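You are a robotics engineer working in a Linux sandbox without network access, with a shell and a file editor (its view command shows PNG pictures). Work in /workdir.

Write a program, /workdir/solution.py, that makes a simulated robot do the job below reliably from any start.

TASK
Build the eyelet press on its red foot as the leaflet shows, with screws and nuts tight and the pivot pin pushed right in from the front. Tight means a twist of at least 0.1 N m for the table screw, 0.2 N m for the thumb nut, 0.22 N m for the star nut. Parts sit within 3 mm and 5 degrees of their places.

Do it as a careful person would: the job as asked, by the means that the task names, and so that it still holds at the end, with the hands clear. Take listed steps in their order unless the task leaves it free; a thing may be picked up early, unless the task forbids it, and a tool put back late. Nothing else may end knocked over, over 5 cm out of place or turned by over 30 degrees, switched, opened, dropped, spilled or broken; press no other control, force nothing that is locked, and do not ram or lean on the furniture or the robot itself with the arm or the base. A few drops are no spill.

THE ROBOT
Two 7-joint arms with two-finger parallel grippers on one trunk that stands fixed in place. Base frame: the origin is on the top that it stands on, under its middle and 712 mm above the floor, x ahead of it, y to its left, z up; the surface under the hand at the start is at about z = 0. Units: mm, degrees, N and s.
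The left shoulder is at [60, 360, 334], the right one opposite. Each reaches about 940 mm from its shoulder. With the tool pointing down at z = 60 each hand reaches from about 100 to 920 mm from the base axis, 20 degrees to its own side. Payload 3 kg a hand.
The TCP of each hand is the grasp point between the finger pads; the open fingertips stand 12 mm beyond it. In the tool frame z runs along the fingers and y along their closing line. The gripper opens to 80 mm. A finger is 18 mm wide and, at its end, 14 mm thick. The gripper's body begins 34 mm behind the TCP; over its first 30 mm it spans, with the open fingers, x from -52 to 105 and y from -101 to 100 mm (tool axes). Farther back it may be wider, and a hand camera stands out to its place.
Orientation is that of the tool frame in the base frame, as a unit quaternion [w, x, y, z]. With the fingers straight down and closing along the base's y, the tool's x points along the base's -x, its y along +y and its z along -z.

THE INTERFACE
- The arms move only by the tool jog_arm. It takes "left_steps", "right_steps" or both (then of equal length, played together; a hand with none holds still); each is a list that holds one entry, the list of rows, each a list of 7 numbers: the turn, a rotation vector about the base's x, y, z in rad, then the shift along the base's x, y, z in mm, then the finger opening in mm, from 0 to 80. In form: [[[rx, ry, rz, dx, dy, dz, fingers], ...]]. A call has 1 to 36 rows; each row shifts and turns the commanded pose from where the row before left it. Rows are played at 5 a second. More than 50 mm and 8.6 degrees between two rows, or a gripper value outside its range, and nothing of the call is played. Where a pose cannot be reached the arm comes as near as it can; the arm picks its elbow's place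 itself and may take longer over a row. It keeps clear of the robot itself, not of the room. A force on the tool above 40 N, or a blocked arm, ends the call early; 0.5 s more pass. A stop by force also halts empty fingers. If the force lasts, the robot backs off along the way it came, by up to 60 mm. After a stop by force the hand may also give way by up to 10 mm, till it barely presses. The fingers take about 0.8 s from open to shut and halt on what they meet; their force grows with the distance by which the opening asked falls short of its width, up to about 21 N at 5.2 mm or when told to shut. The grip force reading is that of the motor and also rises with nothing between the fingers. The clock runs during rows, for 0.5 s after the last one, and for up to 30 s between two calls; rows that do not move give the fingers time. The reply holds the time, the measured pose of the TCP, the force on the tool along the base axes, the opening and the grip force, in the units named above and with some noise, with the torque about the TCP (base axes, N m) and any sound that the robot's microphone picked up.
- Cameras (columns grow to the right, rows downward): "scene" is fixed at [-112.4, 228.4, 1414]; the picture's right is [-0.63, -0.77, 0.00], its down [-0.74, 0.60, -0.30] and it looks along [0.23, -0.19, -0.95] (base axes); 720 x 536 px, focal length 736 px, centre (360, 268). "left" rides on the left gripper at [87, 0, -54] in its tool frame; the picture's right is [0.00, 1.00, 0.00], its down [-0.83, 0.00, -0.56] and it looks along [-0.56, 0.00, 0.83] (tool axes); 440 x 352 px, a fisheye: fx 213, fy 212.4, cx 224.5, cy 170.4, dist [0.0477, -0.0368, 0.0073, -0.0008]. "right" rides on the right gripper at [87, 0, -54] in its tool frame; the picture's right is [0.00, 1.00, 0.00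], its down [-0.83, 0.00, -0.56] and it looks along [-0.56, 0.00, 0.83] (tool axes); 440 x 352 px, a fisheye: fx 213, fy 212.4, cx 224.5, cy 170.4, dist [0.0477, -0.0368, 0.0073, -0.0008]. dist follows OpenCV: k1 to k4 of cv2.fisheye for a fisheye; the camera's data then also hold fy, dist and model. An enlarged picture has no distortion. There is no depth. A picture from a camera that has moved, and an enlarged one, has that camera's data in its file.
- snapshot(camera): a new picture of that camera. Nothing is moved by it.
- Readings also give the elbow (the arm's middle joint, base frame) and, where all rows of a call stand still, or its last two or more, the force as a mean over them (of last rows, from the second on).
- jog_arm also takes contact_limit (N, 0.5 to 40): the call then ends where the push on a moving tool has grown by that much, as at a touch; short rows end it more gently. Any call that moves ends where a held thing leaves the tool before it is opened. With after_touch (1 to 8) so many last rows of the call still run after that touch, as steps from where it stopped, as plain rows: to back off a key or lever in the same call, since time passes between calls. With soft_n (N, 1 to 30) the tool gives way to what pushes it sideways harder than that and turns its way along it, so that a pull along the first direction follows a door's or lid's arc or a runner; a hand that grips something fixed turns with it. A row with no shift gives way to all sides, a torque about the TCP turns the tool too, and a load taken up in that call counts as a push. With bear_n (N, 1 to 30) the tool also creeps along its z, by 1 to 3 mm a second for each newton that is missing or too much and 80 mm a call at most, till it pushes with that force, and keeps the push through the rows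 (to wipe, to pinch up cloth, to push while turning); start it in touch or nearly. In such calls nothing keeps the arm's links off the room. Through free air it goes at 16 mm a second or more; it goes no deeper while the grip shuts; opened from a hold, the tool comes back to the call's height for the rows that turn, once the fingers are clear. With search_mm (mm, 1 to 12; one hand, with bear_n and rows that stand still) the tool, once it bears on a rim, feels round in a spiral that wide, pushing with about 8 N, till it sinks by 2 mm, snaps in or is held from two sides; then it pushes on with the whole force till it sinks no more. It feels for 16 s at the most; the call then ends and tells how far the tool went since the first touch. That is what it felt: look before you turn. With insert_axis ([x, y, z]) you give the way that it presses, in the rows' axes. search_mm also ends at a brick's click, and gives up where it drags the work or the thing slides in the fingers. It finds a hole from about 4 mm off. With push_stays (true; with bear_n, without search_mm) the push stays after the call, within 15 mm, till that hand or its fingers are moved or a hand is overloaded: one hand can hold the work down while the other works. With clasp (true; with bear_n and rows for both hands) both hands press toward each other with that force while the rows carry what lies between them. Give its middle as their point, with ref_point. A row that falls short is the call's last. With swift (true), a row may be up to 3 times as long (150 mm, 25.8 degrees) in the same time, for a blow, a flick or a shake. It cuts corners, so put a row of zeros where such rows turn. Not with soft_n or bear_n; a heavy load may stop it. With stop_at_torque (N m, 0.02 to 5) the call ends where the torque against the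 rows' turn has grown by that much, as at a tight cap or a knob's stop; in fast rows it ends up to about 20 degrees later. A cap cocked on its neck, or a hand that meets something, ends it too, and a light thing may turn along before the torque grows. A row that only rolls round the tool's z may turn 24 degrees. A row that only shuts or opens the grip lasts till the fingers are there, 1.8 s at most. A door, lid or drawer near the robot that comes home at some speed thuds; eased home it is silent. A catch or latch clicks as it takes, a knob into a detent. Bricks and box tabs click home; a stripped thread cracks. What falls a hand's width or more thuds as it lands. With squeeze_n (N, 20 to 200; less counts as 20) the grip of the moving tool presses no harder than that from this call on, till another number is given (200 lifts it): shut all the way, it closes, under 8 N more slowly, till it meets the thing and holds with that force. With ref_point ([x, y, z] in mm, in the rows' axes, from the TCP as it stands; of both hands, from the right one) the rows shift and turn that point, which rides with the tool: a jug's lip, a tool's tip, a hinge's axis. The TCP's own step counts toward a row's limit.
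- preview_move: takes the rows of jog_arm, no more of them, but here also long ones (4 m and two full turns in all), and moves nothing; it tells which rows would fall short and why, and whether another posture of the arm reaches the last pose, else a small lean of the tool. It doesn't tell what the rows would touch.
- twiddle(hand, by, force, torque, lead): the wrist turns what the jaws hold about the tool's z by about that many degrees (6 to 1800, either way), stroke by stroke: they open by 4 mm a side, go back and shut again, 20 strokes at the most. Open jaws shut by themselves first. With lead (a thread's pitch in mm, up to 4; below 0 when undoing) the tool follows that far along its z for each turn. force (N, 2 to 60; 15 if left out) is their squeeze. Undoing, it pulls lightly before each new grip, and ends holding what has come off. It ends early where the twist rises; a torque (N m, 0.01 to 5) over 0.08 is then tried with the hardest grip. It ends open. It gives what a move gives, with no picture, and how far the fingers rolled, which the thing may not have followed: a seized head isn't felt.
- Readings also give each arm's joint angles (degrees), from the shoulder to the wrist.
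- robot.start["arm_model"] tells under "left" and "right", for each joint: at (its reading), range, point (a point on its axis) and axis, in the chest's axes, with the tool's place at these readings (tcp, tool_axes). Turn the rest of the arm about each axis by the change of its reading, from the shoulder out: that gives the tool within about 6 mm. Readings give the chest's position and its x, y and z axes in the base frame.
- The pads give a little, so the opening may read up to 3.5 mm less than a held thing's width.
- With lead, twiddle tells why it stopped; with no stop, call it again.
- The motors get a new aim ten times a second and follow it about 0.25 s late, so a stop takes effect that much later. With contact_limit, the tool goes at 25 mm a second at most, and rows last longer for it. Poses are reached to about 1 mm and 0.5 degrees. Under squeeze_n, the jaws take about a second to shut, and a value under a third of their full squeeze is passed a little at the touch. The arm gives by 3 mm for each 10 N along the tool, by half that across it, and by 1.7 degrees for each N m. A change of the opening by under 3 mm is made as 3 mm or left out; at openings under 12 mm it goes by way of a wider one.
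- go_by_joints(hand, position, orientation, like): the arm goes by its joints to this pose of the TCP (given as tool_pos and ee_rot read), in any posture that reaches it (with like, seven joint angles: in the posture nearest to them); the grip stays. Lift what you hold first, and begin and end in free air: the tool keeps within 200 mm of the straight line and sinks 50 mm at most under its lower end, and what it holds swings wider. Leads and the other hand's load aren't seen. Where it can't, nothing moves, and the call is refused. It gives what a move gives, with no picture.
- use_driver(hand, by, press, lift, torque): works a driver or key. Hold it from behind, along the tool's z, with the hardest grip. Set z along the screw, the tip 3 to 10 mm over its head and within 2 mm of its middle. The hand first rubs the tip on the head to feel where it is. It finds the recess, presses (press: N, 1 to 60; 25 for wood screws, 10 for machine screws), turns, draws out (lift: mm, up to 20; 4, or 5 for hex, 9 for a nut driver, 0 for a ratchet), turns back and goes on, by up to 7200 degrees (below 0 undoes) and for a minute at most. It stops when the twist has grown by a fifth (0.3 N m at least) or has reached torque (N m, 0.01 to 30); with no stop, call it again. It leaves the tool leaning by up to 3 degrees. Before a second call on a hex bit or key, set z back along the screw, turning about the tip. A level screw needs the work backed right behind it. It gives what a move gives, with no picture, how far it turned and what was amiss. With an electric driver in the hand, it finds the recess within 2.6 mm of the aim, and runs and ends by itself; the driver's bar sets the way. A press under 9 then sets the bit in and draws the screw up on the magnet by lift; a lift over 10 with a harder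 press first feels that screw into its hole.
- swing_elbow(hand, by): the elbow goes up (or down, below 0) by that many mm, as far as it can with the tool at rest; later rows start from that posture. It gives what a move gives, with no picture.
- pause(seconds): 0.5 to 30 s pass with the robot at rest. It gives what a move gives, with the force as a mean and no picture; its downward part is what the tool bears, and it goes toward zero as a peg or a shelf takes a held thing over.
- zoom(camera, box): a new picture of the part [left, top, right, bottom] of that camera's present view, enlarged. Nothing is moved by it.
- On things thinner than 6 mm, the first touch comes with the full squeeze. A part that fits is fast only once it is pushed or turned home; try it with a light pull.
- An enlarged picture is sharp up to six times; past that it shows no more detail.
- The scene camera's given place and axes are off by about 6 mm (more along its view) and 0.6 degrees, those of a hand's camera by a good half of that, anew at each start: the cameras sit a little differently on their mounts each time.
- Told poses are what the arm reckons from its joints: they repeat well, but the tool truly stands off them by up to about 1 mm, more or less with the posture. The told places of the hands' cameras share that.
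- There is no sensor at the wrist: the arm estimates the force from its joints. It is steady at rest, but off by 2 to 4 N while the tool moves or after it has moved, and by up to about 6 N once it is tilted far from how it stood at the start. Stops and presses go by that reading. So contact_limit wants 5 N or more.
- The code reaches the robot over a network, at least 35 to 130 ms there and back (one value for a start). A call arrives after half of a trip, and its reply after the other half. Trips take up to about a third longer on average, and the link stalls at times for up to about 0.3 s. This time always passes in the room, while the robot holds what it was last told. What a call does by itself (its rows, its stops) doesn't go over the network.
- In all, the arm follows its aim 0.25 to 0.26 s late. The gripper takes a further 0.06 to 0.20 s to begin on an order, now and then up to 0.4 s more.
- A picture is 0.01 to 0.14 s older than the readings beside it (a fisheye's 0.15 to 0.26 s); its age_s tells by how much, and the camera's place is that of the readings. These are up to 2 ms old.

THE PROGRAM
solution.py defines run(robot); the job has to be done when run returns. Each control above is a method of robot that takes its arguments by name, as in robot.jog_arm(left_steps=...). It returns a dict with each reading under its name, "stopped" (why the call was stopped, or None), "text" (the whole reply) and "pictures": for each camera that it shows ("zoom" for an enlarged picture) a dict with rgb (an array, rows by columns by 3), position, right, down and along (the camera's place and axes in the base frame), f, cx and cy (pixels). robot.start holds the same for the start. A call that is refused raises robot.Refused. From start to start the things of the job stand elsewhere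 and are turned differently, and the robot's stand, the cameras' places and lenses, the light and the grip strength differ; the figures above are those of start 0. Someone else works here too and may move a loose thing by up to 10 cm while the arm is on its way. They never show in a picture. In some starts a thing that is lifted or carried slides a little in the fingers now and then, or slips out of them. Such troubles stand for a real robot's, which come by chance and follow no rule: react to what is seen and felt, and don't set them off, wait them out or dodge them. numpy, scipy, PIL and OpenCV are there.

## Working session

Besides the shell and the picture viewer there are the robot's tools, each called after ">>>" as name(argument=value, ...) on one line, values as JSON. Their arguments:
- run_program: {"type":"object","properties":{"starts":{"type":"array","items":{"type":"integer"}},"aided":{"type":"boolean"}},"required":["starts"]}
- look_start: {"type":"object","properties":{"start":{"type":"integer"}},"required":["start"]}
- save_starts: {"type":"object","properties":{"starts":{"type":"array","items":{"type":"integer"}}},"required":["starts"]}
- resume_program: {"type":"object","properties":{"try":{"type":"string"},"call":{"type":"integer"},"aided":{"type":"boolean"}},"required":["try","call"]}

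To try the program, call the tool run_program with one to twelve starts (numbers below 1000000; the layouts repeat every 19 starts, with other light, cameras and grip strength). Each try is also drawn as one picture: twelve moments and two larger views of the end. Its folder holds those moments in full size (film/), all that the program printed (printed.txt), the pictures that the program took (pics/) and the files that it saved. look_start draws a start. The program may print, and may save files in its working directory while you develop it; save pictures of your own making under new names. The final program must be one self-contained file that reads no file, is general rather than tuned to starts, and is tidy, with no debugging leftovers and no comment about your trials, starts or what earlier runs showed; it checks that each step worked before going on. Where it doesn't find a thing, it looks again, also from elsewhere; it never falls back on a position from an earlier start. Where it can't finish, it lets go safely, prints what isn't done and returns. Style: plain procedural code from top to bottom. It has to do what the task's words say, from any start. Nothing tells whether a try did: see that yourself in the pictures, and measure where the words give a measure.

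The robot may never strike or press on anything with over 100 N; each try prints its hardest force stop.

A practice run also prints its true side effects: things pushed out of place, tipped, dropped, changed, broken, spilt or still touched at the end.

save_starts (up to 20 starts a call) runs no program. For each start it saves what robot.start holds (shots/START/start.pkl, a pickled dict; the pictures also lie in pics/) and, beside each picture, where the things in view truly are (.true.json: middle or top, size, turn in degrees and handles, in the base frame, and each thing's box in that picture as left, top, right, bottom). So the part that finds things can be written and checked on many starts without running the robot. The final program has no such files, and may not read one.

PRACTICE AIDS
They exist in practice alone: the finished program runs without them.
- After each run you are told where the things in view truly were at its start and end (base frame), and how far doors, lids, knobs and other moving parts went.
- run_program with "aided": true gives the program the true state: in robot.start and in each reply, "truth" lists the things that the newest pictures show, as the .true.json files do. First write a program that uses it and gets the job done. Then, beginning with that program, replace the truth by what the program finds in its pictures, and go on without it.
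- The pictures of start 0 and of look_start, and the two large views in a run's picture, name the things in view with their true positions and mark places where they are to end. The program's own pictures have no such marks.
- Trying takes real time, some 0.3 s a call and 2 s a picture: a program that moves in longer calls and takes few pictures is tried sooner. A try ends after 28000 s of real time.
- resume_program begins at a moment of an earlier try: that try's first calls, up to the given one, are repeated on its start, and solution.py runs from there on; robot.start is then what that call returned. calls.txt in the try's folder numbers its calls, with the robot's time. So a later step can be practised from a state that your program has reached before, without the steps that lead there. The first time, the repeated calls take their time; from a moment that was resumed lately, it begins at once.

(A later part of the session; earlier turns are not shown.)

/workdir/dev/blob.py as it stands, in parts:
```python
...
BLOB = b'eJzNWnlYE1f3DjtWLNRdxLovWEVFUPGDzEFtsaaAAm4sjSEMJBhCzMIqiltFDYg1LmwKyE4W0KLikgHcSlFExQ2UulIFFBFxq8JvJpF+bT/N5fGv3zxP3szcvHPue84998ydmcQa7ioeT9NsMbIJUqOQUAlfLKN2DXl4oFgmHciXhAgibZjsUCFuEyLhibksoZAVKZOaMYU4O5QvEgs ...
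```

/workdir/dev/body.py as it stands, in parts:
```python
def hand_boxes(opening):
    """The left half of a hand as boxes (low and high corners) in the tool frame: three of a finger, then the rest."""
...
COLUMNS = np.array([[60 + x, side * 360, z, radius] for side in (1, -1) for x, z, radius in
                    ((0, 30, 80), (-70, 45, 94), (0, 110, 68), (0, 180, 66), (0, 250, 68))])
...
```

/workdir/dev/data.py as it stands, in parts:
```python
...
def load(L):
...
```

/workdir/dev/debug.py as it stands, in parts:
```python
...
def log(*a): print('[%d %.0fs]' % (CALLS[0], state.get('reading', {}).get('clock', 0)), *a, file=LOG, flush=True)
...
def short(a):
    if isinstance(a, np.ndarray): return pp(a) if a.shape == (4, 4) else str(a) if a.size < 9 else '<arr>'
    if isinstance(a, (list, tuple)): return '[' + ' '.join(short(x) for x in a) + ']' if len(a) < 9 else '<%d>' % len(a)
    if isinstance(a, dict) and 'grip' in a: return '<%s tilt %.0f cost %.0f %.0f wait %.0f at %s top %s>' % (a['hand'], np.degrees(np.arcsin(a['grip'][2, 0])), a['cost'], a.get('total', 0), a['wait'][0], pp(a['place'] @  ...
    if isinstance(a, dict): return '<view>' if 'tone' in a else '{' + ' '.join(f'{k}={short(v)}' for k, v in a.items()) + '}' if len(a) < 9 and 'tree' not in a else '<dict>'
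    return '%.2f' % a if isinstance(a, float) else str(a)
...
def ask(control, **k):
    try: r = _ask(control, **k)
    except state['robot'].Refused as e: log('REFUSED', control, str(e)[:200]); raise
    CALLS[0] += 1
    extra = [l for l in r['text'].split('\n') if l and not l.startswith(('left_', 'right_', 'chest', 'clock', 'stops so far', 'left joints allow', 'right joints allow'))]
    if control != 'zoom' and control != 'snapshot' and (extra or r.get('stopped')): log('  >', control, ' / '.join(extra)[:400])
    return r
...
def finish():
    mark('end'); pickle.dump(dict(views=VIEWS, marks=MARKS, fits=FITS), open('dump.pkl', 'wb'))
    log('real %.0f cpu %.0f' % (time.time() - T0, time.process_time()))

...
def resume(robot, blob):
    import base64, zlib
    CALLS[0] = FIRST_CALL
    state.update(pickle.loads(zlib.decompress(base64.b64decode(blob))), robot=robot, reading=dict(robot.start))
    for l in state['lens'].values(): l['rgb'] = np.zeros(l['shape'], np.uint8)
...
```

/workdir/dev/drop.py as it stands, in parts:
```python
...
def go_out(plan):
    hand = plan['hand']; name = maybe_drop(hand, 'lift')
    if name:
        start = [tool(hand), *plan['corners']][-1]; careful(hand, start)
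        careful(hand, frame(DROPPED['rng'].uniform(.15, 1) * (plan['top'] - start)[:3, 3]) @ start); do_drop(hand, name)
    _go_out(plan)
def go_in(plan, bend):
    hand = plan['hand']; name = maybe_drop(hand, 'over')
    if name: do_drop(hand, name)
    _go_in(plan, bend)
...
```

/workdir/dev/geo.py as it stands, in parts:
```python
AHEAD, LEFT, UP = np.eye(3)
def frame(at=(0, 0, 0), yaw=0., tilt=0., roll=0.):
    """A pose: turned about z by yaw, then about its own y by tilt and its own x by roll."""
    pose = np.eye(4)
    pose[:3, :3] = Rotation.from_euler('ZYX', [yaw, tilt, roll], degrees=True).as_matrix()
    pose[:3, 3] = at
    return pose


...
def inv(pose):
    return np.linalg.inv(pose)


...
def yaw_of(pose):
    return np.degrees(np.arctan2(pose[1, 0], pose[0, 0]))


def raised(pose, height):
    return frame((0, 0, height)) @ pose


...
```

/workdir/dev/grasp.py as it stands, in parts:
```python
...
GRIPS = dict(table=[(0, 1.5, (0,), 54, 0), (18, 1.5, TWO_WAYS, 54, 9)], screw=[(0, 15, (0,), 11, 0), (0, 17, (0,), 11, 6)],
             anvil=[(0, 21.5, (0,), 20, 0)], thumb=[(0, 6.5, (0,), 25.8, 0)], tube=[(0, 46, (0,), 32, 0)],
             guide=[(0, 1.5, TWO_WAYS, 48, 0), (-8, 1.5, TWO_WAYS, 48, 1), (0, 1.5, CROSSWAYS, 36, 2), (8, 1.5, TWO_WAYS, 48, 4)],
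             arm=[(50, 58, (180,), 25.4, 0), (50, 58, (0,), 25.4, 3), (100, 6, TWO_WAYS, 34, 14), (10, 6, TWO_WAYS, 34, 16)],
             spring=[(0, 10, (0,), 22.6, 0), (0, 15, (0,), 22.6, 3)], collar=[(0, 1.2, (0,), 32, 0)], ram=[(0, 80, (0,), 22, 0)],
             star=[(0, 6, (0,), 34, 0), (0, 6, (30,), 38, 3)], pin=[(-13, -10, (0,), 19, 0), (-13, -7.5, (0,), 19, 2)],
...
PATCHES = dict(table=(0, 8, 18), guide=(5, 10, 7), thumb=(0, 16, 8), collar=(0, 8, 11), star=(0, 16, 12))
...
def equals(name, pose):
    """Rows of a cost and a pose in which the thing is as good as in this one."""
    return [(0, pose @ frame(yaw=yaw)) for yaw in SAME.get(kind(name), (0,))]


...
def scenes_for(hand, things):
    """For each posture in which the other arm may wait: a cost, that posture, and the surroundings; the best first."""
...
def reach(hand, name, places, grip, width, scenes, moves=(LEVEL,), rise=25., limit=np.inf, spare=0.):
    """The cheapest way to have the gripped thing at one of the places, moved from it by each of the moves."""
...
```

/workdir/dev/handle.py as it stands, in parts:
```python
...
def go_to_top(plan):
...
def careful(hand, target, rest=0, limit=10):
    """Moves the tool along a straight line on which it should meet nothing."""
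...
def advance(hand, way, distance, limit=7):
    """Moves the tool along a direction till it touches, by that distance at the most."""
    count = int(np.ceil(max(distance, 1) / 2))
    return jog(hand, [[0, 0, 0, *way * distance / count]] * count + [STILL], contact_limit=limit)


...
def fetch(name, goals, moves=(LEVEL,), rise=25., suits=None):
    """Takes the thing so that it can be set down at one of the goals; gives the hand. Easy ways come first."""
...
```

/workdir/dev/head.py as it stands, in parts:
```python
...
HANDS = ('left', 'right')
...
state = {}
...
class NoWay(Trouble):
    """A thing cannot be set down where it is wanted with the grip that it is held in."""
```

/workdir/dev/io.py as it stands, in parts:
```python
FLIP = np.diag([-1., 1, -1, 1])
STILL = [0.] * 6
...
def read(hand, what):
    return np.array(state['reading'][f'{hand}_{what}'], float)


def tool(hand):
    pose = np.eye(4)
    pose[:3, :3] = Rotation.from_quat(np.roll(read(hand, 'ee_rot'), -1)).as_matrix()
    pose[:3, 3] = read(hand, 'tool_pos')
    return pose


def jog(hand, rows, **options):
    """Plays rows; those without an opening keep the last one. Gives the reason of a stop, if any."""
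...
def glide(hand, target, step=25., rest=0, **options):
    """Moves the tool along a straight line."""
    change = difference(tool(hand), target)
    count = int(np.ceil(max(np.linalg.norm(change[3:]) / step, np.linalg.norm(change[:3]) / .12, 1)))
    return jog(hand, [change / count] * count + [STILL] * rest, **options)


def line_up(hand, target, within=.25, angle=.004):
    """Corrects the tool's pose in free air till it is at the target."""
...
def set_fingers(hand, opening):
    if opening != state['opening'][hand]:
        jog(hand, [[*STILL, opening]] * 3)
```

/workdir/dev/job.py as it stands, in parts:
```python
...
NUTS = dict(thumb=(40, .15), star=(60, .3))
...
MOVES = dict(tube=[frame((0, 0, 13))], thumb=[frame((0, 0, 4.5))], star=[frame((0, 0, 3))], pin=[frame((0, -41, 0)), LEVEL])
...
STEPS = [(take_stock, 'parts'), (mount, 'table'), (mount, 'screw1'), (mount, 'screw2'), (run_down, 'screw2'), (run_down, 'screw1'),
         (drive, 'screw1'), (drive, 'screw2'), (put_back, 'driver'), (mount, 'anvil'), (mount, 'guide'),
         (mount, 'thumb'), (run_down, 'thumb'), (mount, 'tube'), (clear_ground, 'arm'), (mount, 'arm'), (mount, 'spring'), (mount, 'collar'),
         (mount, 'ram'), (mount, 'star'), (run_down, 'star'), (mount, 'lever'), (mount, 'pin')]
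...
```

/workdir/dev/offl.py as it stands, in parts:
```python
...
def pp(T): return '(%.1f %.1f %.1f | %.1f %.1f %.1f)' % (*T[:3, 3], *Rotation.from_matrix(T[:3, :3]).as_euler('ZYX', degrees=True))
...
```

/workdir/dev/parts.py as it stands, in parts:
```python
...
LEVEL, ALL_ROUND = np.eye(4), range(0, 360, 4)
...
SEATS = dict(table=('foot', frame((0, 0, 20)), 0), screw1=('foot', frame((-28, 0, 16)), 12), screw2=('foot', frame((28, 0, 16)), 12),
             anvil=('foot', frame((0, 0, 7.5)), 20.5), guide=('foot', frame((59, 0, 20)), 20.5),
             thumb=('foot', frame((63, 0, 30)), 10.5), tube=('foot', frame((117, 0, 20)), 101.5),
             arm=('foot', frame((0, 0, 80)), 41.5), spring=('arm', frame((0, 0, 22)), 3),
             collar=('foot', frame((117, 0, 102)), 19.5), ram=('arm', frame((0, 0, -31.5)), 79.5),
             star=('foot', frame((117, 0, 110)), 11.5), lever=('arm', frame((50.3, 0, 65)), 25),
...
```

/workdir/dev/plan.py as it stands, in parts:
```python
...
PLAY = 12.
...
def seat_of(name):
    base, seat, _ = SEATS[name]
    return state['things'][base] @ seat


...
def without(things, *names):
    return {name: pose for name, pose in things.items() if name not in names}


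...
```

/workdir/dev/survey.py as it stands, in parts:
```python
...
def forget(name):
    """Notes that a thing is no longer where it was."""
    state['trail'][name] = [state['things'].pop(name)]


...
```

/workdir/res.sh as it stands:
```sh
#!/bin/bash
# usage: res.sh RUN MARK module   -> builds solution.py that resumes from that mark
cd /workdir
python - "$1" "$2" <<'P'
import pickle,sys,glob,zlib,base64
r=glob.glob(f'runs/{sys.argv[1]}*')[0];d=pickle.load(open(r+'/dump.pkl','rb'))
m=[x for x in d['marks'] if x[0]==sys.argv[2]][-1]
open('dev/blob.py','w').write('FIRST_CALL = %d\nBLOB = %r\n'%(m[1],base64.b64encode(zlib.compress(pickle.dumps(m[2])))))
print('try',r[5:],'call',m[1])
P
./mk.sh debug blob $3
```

```bash
cd /workdir && for s in 43 45 54; do echo == $s; grep -n -B6 "\] slide " runs/036_start$s/log.txt | grep -v "plan_move\|plan_slide" | head -16 | cut -c1-330; done; for s in 57 59 62 64; do echo == $s; grep -n -B8 "did not slide" runs/038_start$s/log.txt | head -20 | cut -c1-330; done
```

```text
== 43
447-[1130 1852s]    fit collar [260]  d [-1.3   0.06 -0.  ] [ 0.   -0.   -0.02] score 0.62 sight 1.00
448-[1132 1858s]    fit collar [261]  d [ 0.79  0.06 -0.  ] [-0.  0.  0.] score 0.42 sight 0.06
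449:[1132 1858s] slide collar <right tilt 55 cost 15 0 wait 30 at (174.4 259.4 22.3 | -30.0 55.0 -0.0) top [174. 182. 164.]> RAISED Trouble('the collar is not where it was')
--
457-[1225 1907s] refresh  -> None cpu 6.4
461-[1230 1944s]    fit collar [337]  d [-1.6  0.3 -0. ] [0.   0.   0.01] score 0.70 sight 1.00
462-[1232 1952s]    fit collar [338]  d [ 0.77 -0.31 -0.  ] [0. 0. 0.] score 0.37 sight 0.05
463:[1232 1952s] slide collar <right tilt 55 cost 15 0 wait -45 at (174.4 259.4 22.3 | -30.0 55.0 -0.0) top [237. 197. 180.]> RAISED Trouble('the collar is not where it was')
--
471-[1324 2001s] refresh  -> None cpu 7.1
475-[1330 2040s]    fit collar [414]  d [-1.71  0.47 -0.  ] [0.   0.   0.01] score 0.69 sight 1.00
476-[1332 2048s]    fit collar [415]  d [ 1.09 -0.19 -0.  ] [0. 0. 0.] score 0.31 sight 0.05
477:[1332 2048s] slide collar <right tilt 55 cost 15 0 wait -45 at (174.4 259.3 22.3 | -30.0 55.0 -0.0) top [237. 196. 180.]> RAISED Trouble('the collar is not where it was')
--
485-[1425 2098s] refresh  -> None cpu 6.7
489-[1430 2135s]    fit collar [491]  d [-1.89 -0.33 -0.  ] [0.   0.   0.01] score 0.70 sight 1.00
== 45
39-[139 126s]    fit table [91]  d [-1.15 -0.39 -0.01] [-0.   -0.   -0.14] score 0.77 sight 1.00
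40-[141 132s]    fit table [92]  d [ 0.08  0.23 -0.01] [-0.   -0.   -0.06] score 0.68 sight 0.61
41-[152 151s]    fit table [93]  d [ 6.27 -4.55  0.  ] [ 0.   -0.   -0.23] score 0.29 sight 0.64
42:[154 160s] slide table <right tilt 20 cost 14 0 wait 30 at (304.8 136.9 22.4 | 97.4 20.0 0.0) top [305. 137. 167.]>  -> None cpu 0.2
== 54
320-[2034 1590s] MARK mount anvil
324-[2038 1623s]    fit guide [1352]  d [0. 0. 0.] [0. 0. 0.] score 0.00 sight 0.00
325-[2040 1635s]   > jog_arm the left forearm leant on something, up to 18 N / stopped in row 17 (left hand): the arm was blocked; the commanded pose is now the measured one
326:[2040 1635s] slide guide <left tilt 55 cost 23 0 wait -45 at (225.3 401.1 24.3 | 68.9 55.0 0.0) top [225. 401. 309.]> RAISED Blocked('the left hand was stopped: stopped in row 17 (left hand): the arm was blocked; the commanded pose is now the measured one')
--
358-[2228 1776s]   > jog_arm the left forearm leant on something, up to 24 N / stopped in row 14 (left hand): the force on the tool changed by as much as was asked; the commanded pose now lies on the row's line, as far along as the tool got
359-[2229 1777s]   > jog_arm the left forearm leant on something, up to 7 N
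360-[2230 1782s]   > jog_arm the left forearm leant on something, up to 16 N
361-[2231 1785s]   > jog_arm the left forearm leant on something, up to 10 N
362-[2232 1785s]    fit guide [1500]  d [-0.61  2.    0.  ] [-0.    0.    1.85] score 0.18 sight 0.13
363-[2233 1788s]   > jog_arm the left forearm leant on something, up to 7 N
364:[2235 1800s] slide guide <left tilt 55 cost 43 0 wait -45 at (225.3 401.1 24.3 | 68.9 55.0 0.0) top [225. 401. 309.]> RAISED Trouble('the guide did not slide along')
--
592-[3625 2839s]    fit collar [2434]  d [-0.86  1.6  -0.  ] [0.   0.   0.01] score 0.57 sight 1.00
593-[3628 2848s]    fit collar [2435]  d [-0.08 -0.3   0.  ] [ 0. -0. -0.] score 0.50 sight 0.07
594:[3628 2848s] slide collar <left tilt 55 cost 43 0 wait -45 at (87.2 481.7 22.3 | 75.0 55.0 -0.0) top [ 87. 532. 167.]> RAISED Trouble('the collar is not where it was')
== 57
569-[3195 3186s]    pushed, left 1.1
570-[3196 3188s]   > jog_arm stopped in row 4 (left hand): the force on the tool changed by as much as was asked; the commanded pose now lies on the row's line, as far along as the tool got
571-[3196 3188s] left -4.510158354973811
572-[3201 3197s]    fit ram [1929, 1930]  d [-0.11  0.2  -2.67] [-1.77 -0.36  0.03] score 0.62 sight 0.51
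573-[3201 3197s] MARK mount ram
574-[3207 3209s]    fit star [1931]  d [ 1.1  0.6 -0. ] [-0.    0.   -0.33] score 0.46 sight 0.55
575-[3209 3216s]    fit star [1932]  d [-0.39 -0.14  0.  ] [-0.    0.   -0.43] score 0.48 sight 0.94
576-[3221 3237s]    fit star [1933]  d [ 0.45 -0.41  0.  ] [0.   0.   1.06] score 0.00 sight 0.14
577:[3223 3247s] TROUBLE mount star the star did not slide along
== 59
62-[251 215s]    found table (113.6 171.7 -0.8 | 75.1 0.0 0.0) 0.81 0.37 0.35 0.34 0.34 0.29 0.28 0.28 0.21 0.21
63-[265 240s]    found table (115.3 172.3 -2.1 | 75.4 -0.0 -0.0) 0.57
64-[265 240s] EXAMINE table [113.55 171.75   3.22] views 164 166 0.52 (115.3 172.3 -2.1 | 75.4 -0.0 -0.0) 0.47 (115.5 172.2 -2.3 | 75.2 -0.1 -1.3)
65-[265 240s] RESULT table ('(115.3 172.3 -2.1 | 75.4 -0.0 -0.0)', array([115.31, 172.32,   1.89]))
66-[274 260s]    fit table [167]  d [-0.7  -0.94  0.02] [0.   0.   0.18] score 0.62 sight 1.00
67-[277 269s]    fit table [168]  d [ 1.55 -0.03  0.03] [ 0.   -0.    0.04] score 0.41 sight 0.77
68-[280 275s]   > jog_arm stopped in row 14 (right hand): the force on the tool changed by as much as was asked; the commanded pose now lies on the row's line, as far along as the tool got
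69-[284 284s]    fit table [169]  d [-12.81   8.08   0.  ] [-0.   -0.    0.71] score 0.13 sight 0.88
70:[287 296s] TROUBLE mount table the table did not slide along
== 62
431-[2178 2218s]    fit arm [1301, 1302, 1303]  d [ 0.02 -1.03 -2.32] [-1.45 -0.13 -0.04] score 0.64 sight 1.03
432-[2181 2222s]   > jog_arm stopped in row 6 (right hand): the force on the tool changed by as much as was asked; the commanded pose now lies on the row's line, as far along as the tool got
433-[2181 2222s] left 0.13287841994134908
434-[2186 2229s]    fit spring [1304, 1305]  d [ 0.51  0.92 -4.09] [-0.66 -0.04  0.  ] score 0.57 sight 1.01
435-[2186 2229s] MARK mount spring
436-[2191 2258s]    fit collar [1306]  d [ 1.27 -1.15 -0.01] [ 0. -0.  0.] score 0.59 sight 1.00
437-[2193 2264s]    fit collar [1307]  d [ 0.1   0.52 -0.01] [-0. -0.  0.] score 0.44 sight 1.00
438-[2206 2287s]    fit collar [1308]  d [ 0.34  0.1  -0.  ] [-0.  0.  0.] score 0.02 sight 0.13
439:[2208 2298s] TROUBLE mount collar the collar did not slide along
--
466-[2468 2513s] MARK search collar
467-[2468 2513s]    found collar (159.5 267.1 0.8 | -0.0 0.0 -0.0) 0.52 0.41 0.41 0.33 0.33 0.28 0.27 0.25 0.22 0.17
468-[2476 2533s]    found collar (159.7 267.9 -0.2 | -0.0 -0.0 -0.0) 0.57
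469-[2476 2533s] EXAMINE collar [159.45 267.1    4.78] views 1468 1468 0.57 (159.7 267.9 -0.2 | -0.0 -0.0 -0.0) 0.55 (159.6 267.9 -0.9 | -0.0 0.3 -1.0)
470-[2476 2533s] RESULT collar ('(159.7 267.9 -0.2 | -45.0 -0.0 -0.0)', array([159.69, 267.9 ,   3.78]))
471-[2482 2572s]    fit collar [1469]  d [ 0.37 -1.58 -0.01] [ 0.    0.   -0.02] score 0.62 sight 1.00
472-[2485 2581s]    fit collar [1470]  d [ 0.48  0.11 -0.01] [-0. -0.  0.] score 0.47 sight 1.00
473-[2493 2598s]    fit collar [1471]  d [-0.15 -0.21 -0.  ] [ 0. -0.  0.] score 0.02 sight 0.10
474:[2496 2611s] TROUBLE mount collar the collar did not slide along
--
== 64
35-[136 96s]    found driver (180.6 -106.5 10.7 | -79.6 3.2 -0.1) 0.62 0.13 0.02 0.00
36-[136 96s]    found lever (513.0 -460.3 10.5 | 7.3 -0.9 -0.9) 0.58 0.36 0.34 0.27
37-[136 96s]    found arm (396.8 48.7 -1.7 | 100.5 -0.0 -0.0) 0.56 0.40 0.23 0.22
38-[136 96s]    found spring (185.7 239.1 -0.7 | 0.0 0.0 0.0) 0.52 0.39 0.23 0.01
39-[136 96s] MARK take_stock parts
40-[142 137s]    fit table [92]  d [-0.14  0.05 -0.  ] [ 0.   -0.   -0.21] score 0.73 sight 1.00
41-[144 143s]    fit table [93]  d [-0.37  0.04 -0.  ] [ 0.   -0.   -0.02] score 0.69 sight 0.79
42-[150 158s]    fit table [94]  d [8.09 0.96 0.01] [-0.    0.   -0.63] score 0.19 sight 0.63
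43:[152 167s] TROUBLE mount table the table did not slide along
```

```bash
cd /workdir && cat > tmp/plantest.py <<'P'
exec(open('dev/offl.py').read())
import os
LAY=pickle.load(open('tmp/layouts.pkl','rb'))
if os.environ.get('NOSLIDE'): PATCHES.clear()
def colgap(T,op):
    local=(COLUMNS[:,:3]-T[:3,3])@T[:3,:3];local[:,1]=abs(local[:,1])
    return min((np.linalg.norm(np.maximum(np.maximum(lo-local,local-hi),0),axis=1)-COLUMNS[:,3]).min() for lo,hi in hand_boxes(op))
def desc(p):
    g=p['grip'];c=colgap(p['place']@g,p['width']+PLAY)
    return '%s%d:%.0f'%(p['hand'][0],round(np.degrees(np.arcsin(g[2,0]))),p.get('total',p['cost']))+('~' if abs((p['top']-p['bend'])[:2,3]).max()>1 else '')+('^' if p['corners'] else '')+(' col%.0f'%c if c<37 else '')
def take(n,p):
    ev.append((n,'(%.0f %.0f) take '%tuple(th[n][:2,3])+desc(p),p['total']));state['homes'].setdefault(n,th[n]);forget(n);state['held'][p['hand']]=n,inv(p['grip']);state['width'][p['hand']]=p['width']
def set_down(h,goals):
    n,hold=state['held'][h];p=reach(h,n,goals,inv(hold),state['width'][h],scenes_for(h,th),spare=2)
    if not p: raise NoWay('no set down '+n)
    del state['held'][h];th[n]=p['place'];ev.append((n,'down (%.0f %.0f):%.0f'%(*p['place'][:2,3],p['cost']),p['cost']))
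def slide(n,p):
    a=th[n][:2,3].copy();th[n]=frame(p['place'][:3,0]*p['length'])@th[n];ev.append((n,'(%.0f %.0f) SLIDE %s to (%.0f %.0f)'%(*a,desc(p),*th[n][:2,3]),99))
for arg in sys.argv[1:]:
    L,*only=arg.split(':');L=int(L)
    state.clear();state.update(things=dict(LAY[L]),held={},width={},homes={},trail={},placed=[],reading={h+'_joint angles':[-45,-30,0,115,0,95,0] for h in HANDS},failed=[]);th=state['things'];t=time.time();row=[]
    state['first seen']=dict(th)
    for act,n in STEPS[1:]:
        ev=[];t1=time.time()
        try:
            if only and n not in only and not(n=='screw1' and act is drive and 'driver' in only): pass
            elif act is mount:
                base,seat,entry=SEATS[n];moves=MOVES.get(n,[LEVEL])
                fetch(n,equals(n,seat_of(n)),moves,25 if n=='pin' else max(25,entry+6)-moves[0][2,3],upright if n in NUTS else None);state['held'].clear()
            elif act is clear_ground: act(n)
            elif act is drive and n=='screw1': fetch('driver',[],suits=leaves_rear_free)
            elif act is put_back: act(n)
        except Trouble as e: ev.append((n,'FAIL '+str(e),99));state['held'].clear()
        if act is mount: th[n]=seat_of(n);state['placed'].append(n)
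        if len(ev)>1 or ev and (ev[0][2]>30 or 'col' in ev[0][1] or '^' in ev[0][1]): row.append(', '.join(a+' '+b for a,b,_ in ev)+(' [%.0fs]'%(time.time()-t1) if time.time()-t1>40 else ''))
    print(L,'%.0fs'%(time.time()-t),' | '.join(row),flush=True)
P
cat dev/offl.py; (timeout 560 python tmp/plantest.py 0 1 2 3 4 5 6 7 8 > tmp/pt1.txt 2>&1 &  timeout 560 python tmp/plantest.py 9 10 11 12 13 14 15 16 17 18 > tmp/pt2.txt 2>&1; wait); cat tmp/pt1.txt tmp/pt2.txt
```

```text
# offline: loads all final modules; restore(run, mark) sets state from a dump
import pickle,time,sys,glob,os
for f in 'head geo kin mod parts fit see body io plan find survey grasp handle drive job'.split():
    if os.path.exists(f'/workdir/dev/{f}.py'): exec(compile(open(f'/workdir/dev/{f}.py').read(),f+'.py','exec'))
np.set_printoptions(precision=2,suppress=True,linewidth=170)
def pp(T): return '(%.1f %.1f %.1f | %.1f %.1f %.1f)' % (*T[:3, 3], *Rotation.from_matrix(T[:3, :3]).as_euler('ZYX', degrees=True))
def dumpof(run): return pickle.load(open(glob.glob(f'/workdir/runs/{run}*/dump.pkl')[-1] if '_' not in str(run) else f'/workdir/runs/{run}/dump.pkl','rb'))
def restore(d,mark=-1):
    m=d['marks'][mark] if isinstance(mark,int) else [x for x in d['marks'] if x[0]==mark][-1]
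    state.clear();state.update(pickle.loads(pickle.dumps(m[2])));state.setdefault('reading',{});state.setdefault('whites',dict(left=[],right=[],scene=[]))
def vw(w):
    rgb=cv2.imdecode(w['jpg'],1);t=w['told']
    v=make_view(w['camera'],dict(rgb=rgb,position=t[:3,3],right=t[:3,0],down=t[:3,1],along=t[:3,2],f=w['f'],cx=w['centre'][0],cy=w['centre'][1]))
    return dict(w,tone=v['tone'],rgb=rgb)
def overlay(v,items=(),k=1,things=None):
    im=cv2.resize((255*(v['rgb']/255.)**.7).astype(np.uint8)[:,:,::-1],None,fx=k,fy=k,interpolation=cv2.INTER_CUBIC)
    for n,T in items:
        w=screened(v,n,T,things if things is not None else dict(items));m=model_of(n);to=inv(eye_of(v))@T
        for u in project(v,carry(to,m['points'][in_sight(m,w,to,w['blockers'])])): cv2.circle(im,tuple(int(a) for a in (u*k-.5)*16),10,(0,255,0),-1,cv2.LINE_AA,4)
    cv2.putText(im,'%s %s'%(v['camera'],v.get('n')),(im.shape[1]//2-40,14),0,.5,(255,0,255),1)
    return im
def sheet(ims,out='tmp/a.png',cols=4,size=440):
    ims=[cv2.resize(i[:,(i.shape[1]-i.shape[0])//2:][:,:i.shape[0]],(size,size),interpolation=cv2.INTER_AREA) for i in ims]
    while len(ims)%cols: ims.append(ims[0]*0)
    cv2.imwrite(out,np.vstack([np.hstack(ims[i:i+cols]) for i in range(0,len(ims),cols)]))
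0 99s thumb (187 -267) take l0:33~^ col30 | star (186 -352) SLIDE l55:30~ to (236 -329), star (236 -329) take l0:20~ | pin (306 -411) take r15:34~
1 108s table (182 279) take r45:27~ col35 | collar (261 365) take r-15:18~ col35
2 132s table (32 171) take l0:34~ | star (101 -214) take l-15:14~, star down (380 160):2, star (380 160) take r0:4
3 156s thumb (161 -224) take l0:26~^ | star (170 -286) take l-30:30~, star down (280 160):3, star (280 160) take r0:4 | lever (411 -169) take l15:28, lever down (360 160):1, lever (360 160) take r0:4 | pin (307 -414) take r0:33~
9 167s anvil (140 -246) take l-15:27~^ col34 | guide (175 153) take r0:13, guide down (300 180):1, guide (300 180) take r30:15 [55s] | collar (269 357) take r-15:19~ col37 | star (181 -307) SLIDE l55:27~ to (234 -292), star (234 -292) take l0:13~
10 181s guide (85 208) take r-15:23~, guide down (300 200):1, guide (300 200) take r-15:17 [84s] | star (203 -278) take l0:20~^
11 110s driver (177 -8) take r0:30~^
```

```bash
cd /workdir && cat > dev/e13.py <<'P'
TN = dict(collar='clamp collar', table='press table', star='star nut', thumb='thumb nut', guide='edge guide')
def true_at(hand, name):
    for cam in (hand, 'scene'):
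        t = [x for x in ask('snapshot', camera=cam)['truth'] if x['name'] == TN[name]]
        if t: return np.array(t[0]['centre'], float)
    return np.full(3, np.nan)
def run(robot):
    resume(robot, BLOB)
    for name, hand, yaws in (('thumb', 'left', (60, 30, 90, 0)), ('table', 'right', (-60, -30, -90))):
        try:
            x, height, radius = PATCHES[name]
            things = state['things']
            press = frame((0, 0, height), tilt=40) @ FLIP @ frame((9, 0, -12))
            plan = reach(hand, name, [(0, frame(things[name][:3, 3] * [1, 1, 0], yaw)) for yaw in yaws], press, 18, scenes_for(hand, without(things, name)), [frame((w, 0, 0)) for w in (0, 40)])
            log(short(plan)); set_fingers(hand, 0); go_to_top(plan); go_in(plan, plan['bend']); yaw = yaw_of(plan['place']); gone = 0
            for k, (tilt, rad, force, step) in enumerate([(40, radius, 8, 4), (40, -radius, 8, 4), (40, -radius, 20, 4), (40, -radius, -3, 4), (40, -radius, -1.5, 1.5), (55, -radius, -3, 4), (20, -radius, -3, 4), (3, 0, -3, 4)]):
                place = frame(things[name][:3, 3] * [1, 1, 0], yaw)
                target = place @ frame((rad, 0, height), tilt=tilt) @ FLIP @ frame((9, 0, -12)); way = place[:3, 0] * (1 if gone < 50 else -1)
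                glide(hand, raised(target, 25), 10, contact_limit=10); line_up(hand, raised(target, 25), .5)
                p0 = true_at(hand, name); f0 = read(hand, 'ft_force')
                advance(hand, -UP, 26, 6); a = tool(hand); fa = read(hand, 'ft_force')
                pressing = dict(bear_n=force, insert_axis=[0, 0, -1]) if force > 0 else {}
                jog(hand, [[0, 0, 0, 0, 0, min(force, 0)]] + [STILL] * 3, **pressing); b = tool(hand); fb = read(hand, 'ft_force')
                jog(hand, [[0, 0, 0, *way * step]] * int(16 / step), **pressing); c = tool(hand); fc = read(hand, 'ft_force')
                careful(hand, raised(tool(hand), 30), 2, 30); e = tool(hand)
                p1 = true_at(hand, name)
                log('EXP', name, tilt, rad, force, step, 'dir %.0f' % (way @ place[:3, 0]), *[((q - target)[:3, 3] @ place[:3, :3]).round(1) for q in (a, b, c)], 'f', *[(f @ place[:3, :3]).round(0) for f in (f0, fa, fb, fc)], 'moved', (p1 - p0) @ place[:3, :3])
                if np.isfinite(p1).all(): things[name][:2, 3] = p1[:2]; gone += (p1 - p0) @ place[:3, 0]
            go_out(plan)
        except Exception: log(traceback.format_exc()); print(traceback.format_exc()[-300:])
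    finish()
P
./res.sh 038_start62 "take_stock parts" e13; NOSLIDE=1 nohup python tmp/plantest.py 0:star 9:star,collar 5 7 16 4 6 8 12 13 14 15 17 18 > tmp/pt3.txt 2>&1 &
```

```text
try 038_start62 call 129
2347 /workdir/solution.py
```

>>> resume_program(try="038_start62", call=129, aided=true)

```text
start 62: the program ran to its end; ended at 217 s after 91 calls; force stops 0; side effects: none; picture: runs/040_start62/film.png
truly, at the start (base frame, mm): press table middle [133.0, 80.0, 4.0], turned -38.0 degrees; eyelet anvil middle [163.0, -253.0, 17.0], turned 130.0 degrees; edge guide middle [264.0, 71.0, 9.0], turned -4.0 degrees; spacer tube middle [360.0, 115.0, 30.0], turned -166.0 degrees; press arm middle [281.0, 250.0, 39.0], turned -88.0 degrees; clamp collar middle [160.0, 268.0, 4.0], turned -99.0 degrees; return spring middle [217.0, 253.0, 13.0], turned 66.0 degrees; press ram middle [408.0, -413.0, 52.0], turned -93.0 degrees; press lever middle [406.0, -141.0, 11.0], turned 92.0 degrees; pivot pin middle [312.0, -405.0, 20.0], turned -93.0 degrees; table screw middle [416.0, -269.0, 19.0], turned -93.0 degrees; table screw middle [414.0, -312.0, 19.0], turned -93.0 degrees; thumb nut middle [228.0, -227.0, 8.0], turned 34.0 degrees; star nut middle [224.0, -362.0, 8.0], turned -82.0 degrees; desk fan vanes middle [414.0, 344.0, 265.0], turned to 0.0 degrees (shut 0.0, open 180.0); desk fan plug middle [685.0, 130.0, 160.0], turned -90.0 degrees
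truly, at the end (base frame, mm): press table middle [185.0, 53.0, 4.0], turned -39.0 degrees; eyelet anvil middle [163.0, -253.0, 17.0], turned 130.0 degrees; edge guide middle [264.0, 71.0, 9.0], turned -4.0 degrees; spacer tube middle [360.0, 115.0, 30.0], turned -166.0 degrees; press arm middle [281.0, 250.0, 39.0], turned -88.0 degrees; clamp collar middle [160.0, 268.0, 4.0], turned -99.0 degrees; return spring middle [217.0, 253.0, 13.0], turned 66.0 degrees; press lever middle [406.0, -141.0, 11.0], turned 92.0 degrees; thumb nut middle [228.0, -227.0, 8.0], turned 34.0 degrees; star nut middle [224.0, -362.0, 8.0], turned -82.0 degrees; cross screwdriver middle [173.0, -96.0, 15.0], turned -104.0 degrees; desk fan speed dial middle [386.0, 339.0, 47.0], turned to 0.0 degrees (shut 0.0, open 120.0); desk fan vanes middle [414.0, 344.0, 265.0], turned to 0.0 degrees (shut 0.0, open 180.0); desk fan middle [455.0, 351.0, 200.0], turned -80.0 degrees; leaflet middle [570.0, -122.0, 133.0], turned -94.0 degrees
truly, parts that move: desk fan vanes turns from 0 (shut) to 180 (open) degrees: 0 at the start, 0 to 0 on the way, 0 at the end; desk fan speed dial turns from 0 (shut) to 120 (open) degrees: 0 at the start, 0 to 0 on the way, 0 at the end
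n(plan, plan['bend']); yaw = yaw_of(plan['place']); gone = 0
                                            ~~~~~~~~~^^^^^^
  File "solution.py", line 1516, in go_to_top
    hand, other = plan['hand'], OTHER[plan['hand']]
                  ~~~~^^^^^^^^
TypeError: 'NoneType' object is not subscriptable
```

```bash
cd /workdir && grep -v "  > jog" runs/040_start62/log.txt | sed -E 's/ +/ /g; s/\[ /[/g' | cut -c1-260; cat tmp/pt3.txt
```

```text
[129 78s] None
[130 82s] Traceback (most recent call last):
 File "solution.py", line 2331, in run
 log(short(plan)); set_fingers(hand, 0); go_to_top(plan); go_in(plan, plan['bend']); yaw = yaw_of(plan['place']); gone = 0
 ~~~~~~~~~^^^^^^
 File "solution.py", line 1516, in go_to_top
 hand, other = plan['hand'], OTHER[plan['hand']]
 ~~~~^^^^^^^^
TypeError: 'NoneType' object is not subscriptable

[130 82s] <right tilt 40 cost 9 0 wait -45 at (133.4 79.6 23.0 | -30.0 40.0 0.0) top [211. 80. 164.]>
[142 107s] EXP table 40 18 8 4 dir 1 [-0.2 0.3 -0.3] [-0.1 0.3 -0.4] [14.1 1.3 -0.4] f [-1. 1. 0.] [0. 1. -1.] [-0. -1. 8.] [-4. -0. 8.] moved [9.79 1.04 0. ]
[150 119s] EXP table 40 -18 8 4 dir 1 [-0.1 0.9 -0.6] [-0.1 0.9 -0.6] [15.6 1. -0.4] f [-1. 2. -1.] [-1. 1. 2.] [-1. -2. 7.] [-3. 1. 9.] moved [8.93 0.54 0. ]
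[158 130s] EXP table 40 -18 20 4 dir 1 [-0.3 0.3 -0.5] [0.1 0.4 -0.6] [16.2 2.2 -0.8] f [-0. 1. -1.] [-1. 2. 2.] [-1. -3. 17.] [-2. 2. 20.] moved [14.39 -0.93 0. ]
[172 148s] EXP table 40 -18 -3 4 dir 1 [-0.4 -0.4 -0.7] [-0.2 -0.3 -0.7] [14.3 0.6 -0.6] f [-0. 1. -1.] [-1. -1. 1.] [-1. -5. 12.] [-6. 0. 11.] moved [14.26 1.3 0. ]
[185 165s] EXP table 40 -18 -1.5 1.5 dir 1 [0.5 -0.4 -0.5] [0.5 -0.3 -0.5] [13.6 1. -0.6] f [-0. 2. -2.] [-0. -1. 3.] [1. -1. 6.] [-3. 1. 5.] moved [1.37 -0.37 0. ]
[194 177s] EXP table 55 -18 -3 4 dir 1 [-0.3 0.3 -0.5] [-0.1 1. -0.7] [15.7 1.3 -0.7] f [-1. -0. -1.] [-0. 1. 1.] [-1. 1. 10.] [-4. 2. 9.] moved [1.37 -0.37 0. ]
[206 194s] EXP table 20 -18 -3 4 dir -1 [-0.1 -0.1 -0.2] [0.2 -0.1 -0.2] [-15.2 0.4 -0.2] f [-0. -0. -1.] [-0. 2. -1.] [1. -3. 10.] [3. 2. 8.] moved [-7.7 1.33 0. ]
[219 211s] EXP table 3 0 -3 4 dir 1 [0.4 0.5 0.1] [0.2 0.6 -0.1] [15. 1.1 -0.1] f [-0. 1. 0.] [1. 1. 0.] [1. -2. 9.] [-3. -0. 8.] moved [16.12 0.07 0. ]
[220 217s] MARK end
[220 217s] real 121 cpu 2
0 43s star (186 -352) take l45:66~^ col16, star down (240 120):1, star (240 120) take r0:10 [43s]
9 0s 
```

```bash
cd /workdir && nohup python tmp/plantest.py 5 7 16 4 6 8 12 13 14 15 17 18 > tmp/pt4.txt 2>&1 & sleep 570; cd /workdir; cat tmp/pt3.txt; echo; cat tmp/pt4.txt
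```

```text
0 43s star (186 -352) take l45:66~^ col16, star down (240 120):1, star (240 120) take r0:10 [43s]
9 0s 
5 158s lever (404 -82) take l30:36, lever down (320 100):1 | collar (160 268) take r-30:40~ | star (224 -362) take l30:21~, star down (420 100):1, star (420 100) take l0:4 | pin (299 -404) take r15:40~
7 197s arm (396 49) take l0:12, arm down (220 -60):1, table (306 123) take l15:17 | arm (220 -60) take l0:8, arm down (400 80):1, driver (180 -106) take l0:5~ | thumb (109 -228) take l-30:23~, thumb down (200 40):1, thumb (200 40) take r0:8 | star (218 -350) take l-15:22~, star down (360 100):1, star (360 100) take l0:5 | pin (314 -410) take r15:32~
16 170s guide (224 393) take l-15:52~, guide down (500 -340):1, guide (500 -340) take r30:16 [55s] | collar FAIL no way to take the collar

5 195s lever (404 -82) take l30:36, lever down (320 100):1 | collar (160 268) SLIDE l55:14~ to (238 205), collar (238 205) take r30:11 [65s] | star (224 -362) take l30:21~, star down (420 100):1, star (420 100) take l0:4 | pin (299 -404) take r15:40~
7 168s table (306 123) SLIDE r20:16 to (285 174), table (285 174) take r15:7 | thumb (109 -228) take l-30:21~, thumb down (220 40):1, thumb (220 40) take r0:8 | star (218 -350) take l-15:22~, star down (360 100):1, star (360 100) take l0:5 | pin (314 -410) take r15:32~
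```

```bash
cd /workdir && cat > tmp/hard.py <<'P'
exec(open('dev/offl.py').read())
LAY=pickle.load(open('tmp/layouts.pkl','rb'))
def colgap(T,op):
    local=(COLUMNS[:,:3]-T[:3,3])@T[:3,:3];local[:,1]=abs(local[:,1])
    return min((np.linalg.norm(np.maximum(np.maximum(lo-local,local-hi),0),axis=1)-COLUMNS[:,3]).min() for lo,hi in hand_boxes(op))
for L,n in ((16,'collar'),(0,'star'),(9,'star')):
    state.clear();state.update(things=dict(LAY[L]),held={},width={},homes={},trail={},placed=[],reading={h+'_joint angles':[-45,-30,0,115,0,95,0] for h in HANDS},failed=[]);th=state['things']
    for m in SEATS:
        if m==n: break
        th[m]=seat_of(m)
    print(L,n,pp(th[n]),{k:v[:2,3].round() for k,v in th.items() if np.linalg.norm((v-th[n])[:2,3])<250})
    x,tips,yaws,width,_=GRIPS[n][0]
    for hand in HANDS:
      sc=scenes_for(hand,without(th,n))
      for tilt in (20,30,38,45,50,55):
        for off in (0,6):
            h=tips+12*np.cos(np.radians(tilt))+10*abs(np.sin(np.radians(tilt)))
            g=frame((off,0,h),0,tilt)@FLIP
            p=reach(hand,n,[(0,th[n]@frame(yaw=y)) for y in range(0,360,15 if n=='collar' else 30)],g,width,sc)
            if p: print('  ',hand,tilt,off,'cost %.0f'%p['cost'],'yaw %.0f'%yaw_of(p['place']),'col %.0f'%colgap(p['place']@g,width+PLAY),p['joints'].round(),p['top'][:3,3].round())
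P
python tmp/hard.py; cat tmp/pt3.txt | tail -n +6; echo; tail -n +3 tmp/pt4.txt
```

```text
16 collar (83.0 468.0 0.0 | -74.0 0.0 0.0) {'collar': array([ 83., 468.])}
   left 45 6 cost 72 yaw 76 col 8 [-81. -28.   3. 164.  -1.  88.  -3.] [ 84. 524. 222.]
   left 50 0 cost 64 yaw 76 col 12 [-83. -21.   4. 164.  -1.  87.  -3.] [ 83. 518. 202.]
   left 50 6 cost 54 yaw 76 col 18 [-77. -24.   5. 163.   4.  91.   1.] [120. 509. 222.]
0 star (186.0 -352.0 0.0 | -65.0 0.0 0.0) {'tray': array([ 355., -336.]), 'driver': array([ 200., -129.]), 'tube': array([ 334., -152.]), 'collar': array([ 334., -152.]), 'lever': array([ 360., -495.]), 'star': array([ 186., -352.]), 'pin': array([ 306., -411.])}
   left 30 0 cost 155 yaw 55 col 3 [  29.   26.   30.  122. -146.  -28.  -99.] [186. -92. 150.]
   left 30 6 cost 122 yaw 55 col 9 [ 28.  29.  43. 114.  13.  29. 109.] [ 268. -269.  213.]
   left 38 0 cost 94 yaw 25 col 3 [43. 38. 35. 77. 19. 67. 89.] [ 236. -352.  327.]
   left 38 6 cost 87 yaw -5 col 9 [52. 42. 15. 77. 23. 83. 53.] [ 270. -274.  213.]
   left 45 0 cost 54 yaw 25 col 16 [61. 34.  7. 77. 43. 73. 77.] [ 236. -352.  327.]
   left 45 6 cost 34 yaw -5 col 23 [67. 54. -2. 65. 39. 88. 49.] [ 227. -317.  147.]
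   left 50 0 cost 28 yaw -5 col 27 [65. 57. -1. 63. 42. 91. 49.] [ 221. -317.  146.]
   left 50 6 cost 17 yaw -5 col 33 [60. 54.  5. 66. 37. 91. 49.] [ 247. -298.  163.]
   left 55 0 cost 40 yaw 25 col 23 [65. 49. -0. 79. 61. 69. 57.] [ 236. -352.  146.]
   left 55 6 cost 32 yaw 25 col 29 [68. 41. -5. 91. 65. 70. 53.] [ 227. -314.  166.]
   right 30 0 cost 147 yaw 55 col 3 [102.  -8. -40. 154.  -1.  61.   9.] [186. -92. 150.]
   right 30 6 cost 125 yaw -35 col 5 [-14. -44.   4. 172.  14.  80.  17.] [ 241. -355.  226.]
   right 38 0 cost 79 yaw -35 col 10 [ 23. -43. -42. 171.  -7.  78.  37.] [ 236. -352.  207.]
   right 38 6 cost 71 yaw -35 col 14 [-25. -30.  14. 170.  20.  77.   9.] [ 241. -355.  187.]
   right 45 0 cost 54 yaw -5 col 17 [ -6. -20.   6. 164.   4.  81.   1.] [ 236. -352.  187.]
   right 45 6 cost 44 yaw -5 col 23 [ -6. -15.   6. 164.   4.  76.   1.] [ 242. -353.  167.]
   right 50 0 cost 36 yaw -5 col 27 [ -7. -12.   7. 162.   4.  80.   1.] [ 236. -352.  166.]
   right 50 6 cost 21 yaw -5 col 33 [  7.   3.  -9. 145.   2.  82.   1.] [ 329. -365.  162.]
   right 55 0 cost 33 yaw -5 col 30 [ -9.  -7.   9. 159.   4.  83.   1.] [ 236. -352.  166.]
   right 55 6 cost 17 yaw -5 col 36 [-15.  19.  -7. 126. -12.  89. -11.] [ 376. -536.  150.]
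9 star (181.0 -307.0 0.0 | -74.0 0.0 0.0) {'tray': array([ 350., -259.]), 'lever': array([ 367., -459.]), 'star': array([ 181., -307.]), 'pin': array([ 306., -337.])}
   left 20 6 cost 102 yaw 76 col 4 [  21.   35.   51.  120.  -35.   24. -191.] [ 237. -246.  162.]
   left 30 0 cost 98 yaw 76 col 5 [  17.   39.   52.  123.  -43.   12. -187.] [ 236. -252.  163.]
   left 30 6 cost 59 yaw 76 col 11 [  25.   39.   46.  121.  -40.    9. -187.] [ 218. -266.  146.]
   left 38 0 cost 48 yaw -14 col 15 [70. 44. -3. 81. 32. 82. 41.] [ 216. -272.  147.]
   left 38 6 cost 41 yaw -14 col 19 [67. 54.  0. 64. 29. 88. 45.] [ 237. -308.  147.]
   left 45 0 cost 36 yaw 16 col 23 [68. 31. -5. 84. 48. 80. 65.] [ 231. -307.  307.]
   left 45 6 cost 26 yaw 16 col 29 [67. 25. -3. 95. 47. 76. 61.] [ 222. -270.  287.]
   left 50 0 cost 16 yaw 16 col 33 [66. 45. -5. 82. 54. 77. 53.] [ 259. -307.  163.]
   left 50 6 cost 6 yaw 16 col 39 [63. 53.  3. 68. 49. 76. 61.] [ 242. -360.  163.]
   left 55 0 cost 14 yaw 16 col 36 [59. 47.  2. 80. 53. 78. 53.] [ 259. -307.  163.]
   left 55 6 cost 11 yaw 16 col 42 [55. 49. -3. 76. 52. 86. 49.] [ 344. -260.  161.]
   right 20 6 cost 134 yaw 76 col 4 [-22.  -3.  36. 152. -24.  43. -43.] [ 442. -301.  150.]
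   right 30 0 cost 103 yaw -14 col 7 [  5. -46.  10. 173.  20.  82.  17.] [ 216. -272.  226.]
   right 30 6 cost 90 yaw -14 col 10 [  0. -42.  16. 173.  23.  78.  13.] [ 222. -273.  206.]
   right 38 0 cost 68 yaw -14 col 15 [ 29. -32. -19. 172.   8.  73.  25.] [ 216. -272.  187.]
   right 38 6 cost 59 yaw -14 col 19 [ -2. -28.   8. 169.  15.  76.   9.] [ 237. -308.  187.]
   right 45 0 cost 44 yaw 16 col 23 [ 19. -16.  -3. 165.  -0.  76.   1.] [ 231. -307.  167.]
   right 45 6 cost 33 yaw 16 col 29 [ 10.  -3.   9. 152.   2.  76.   1.] [ 296. -274.  160.]
   right 50 0 cost 21 yaw 16 col 33 [ 25.   3.  -7. 145.   2.  82.   1.] [ 314. -269.  162.]
   right 50 6 cost 10 yaw 16 col 39 [ 24.   4.  -5. 144.   2.  82.   1.] [ 319. -267.  162.]
   right 55 0 cost 17 yaw 16 col 36 [ 19.  10.  -1. 137.   2.  88.   1.] [ 338. -262.  161.]
   right 55 6 cost 13 yaw 16 col 42 [ 19.  11.  -1. 136.   2.  88.   1.] [ 344. -260.  161.]
4 211s guide (178 242) take r-15:20~, guide down (280 220):1, guide (280 220) take r-15:18 [71s] | tube (84 202) take r30:18~ col37
6 144s collar (261 303) take r15:18~ col37 | star (105 -210) take l-15:12~, star down (340 120):1, star (340 120) take l0:7 | pin (293 -391) take r0:41~

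16 422s guide (224 393) SLIDE l55:30~ to (244 444), guide (244 444) SLIDE r40:17 to (288 412), guide (288 412) take r30:20~, guide down (380 -360):1, guide (380 -360) take l-15:20 [182s] | collar (83 468) SLIDE l55:39~ col31 to (107 565), collar (107 565) take l30:19~ [123s]
```

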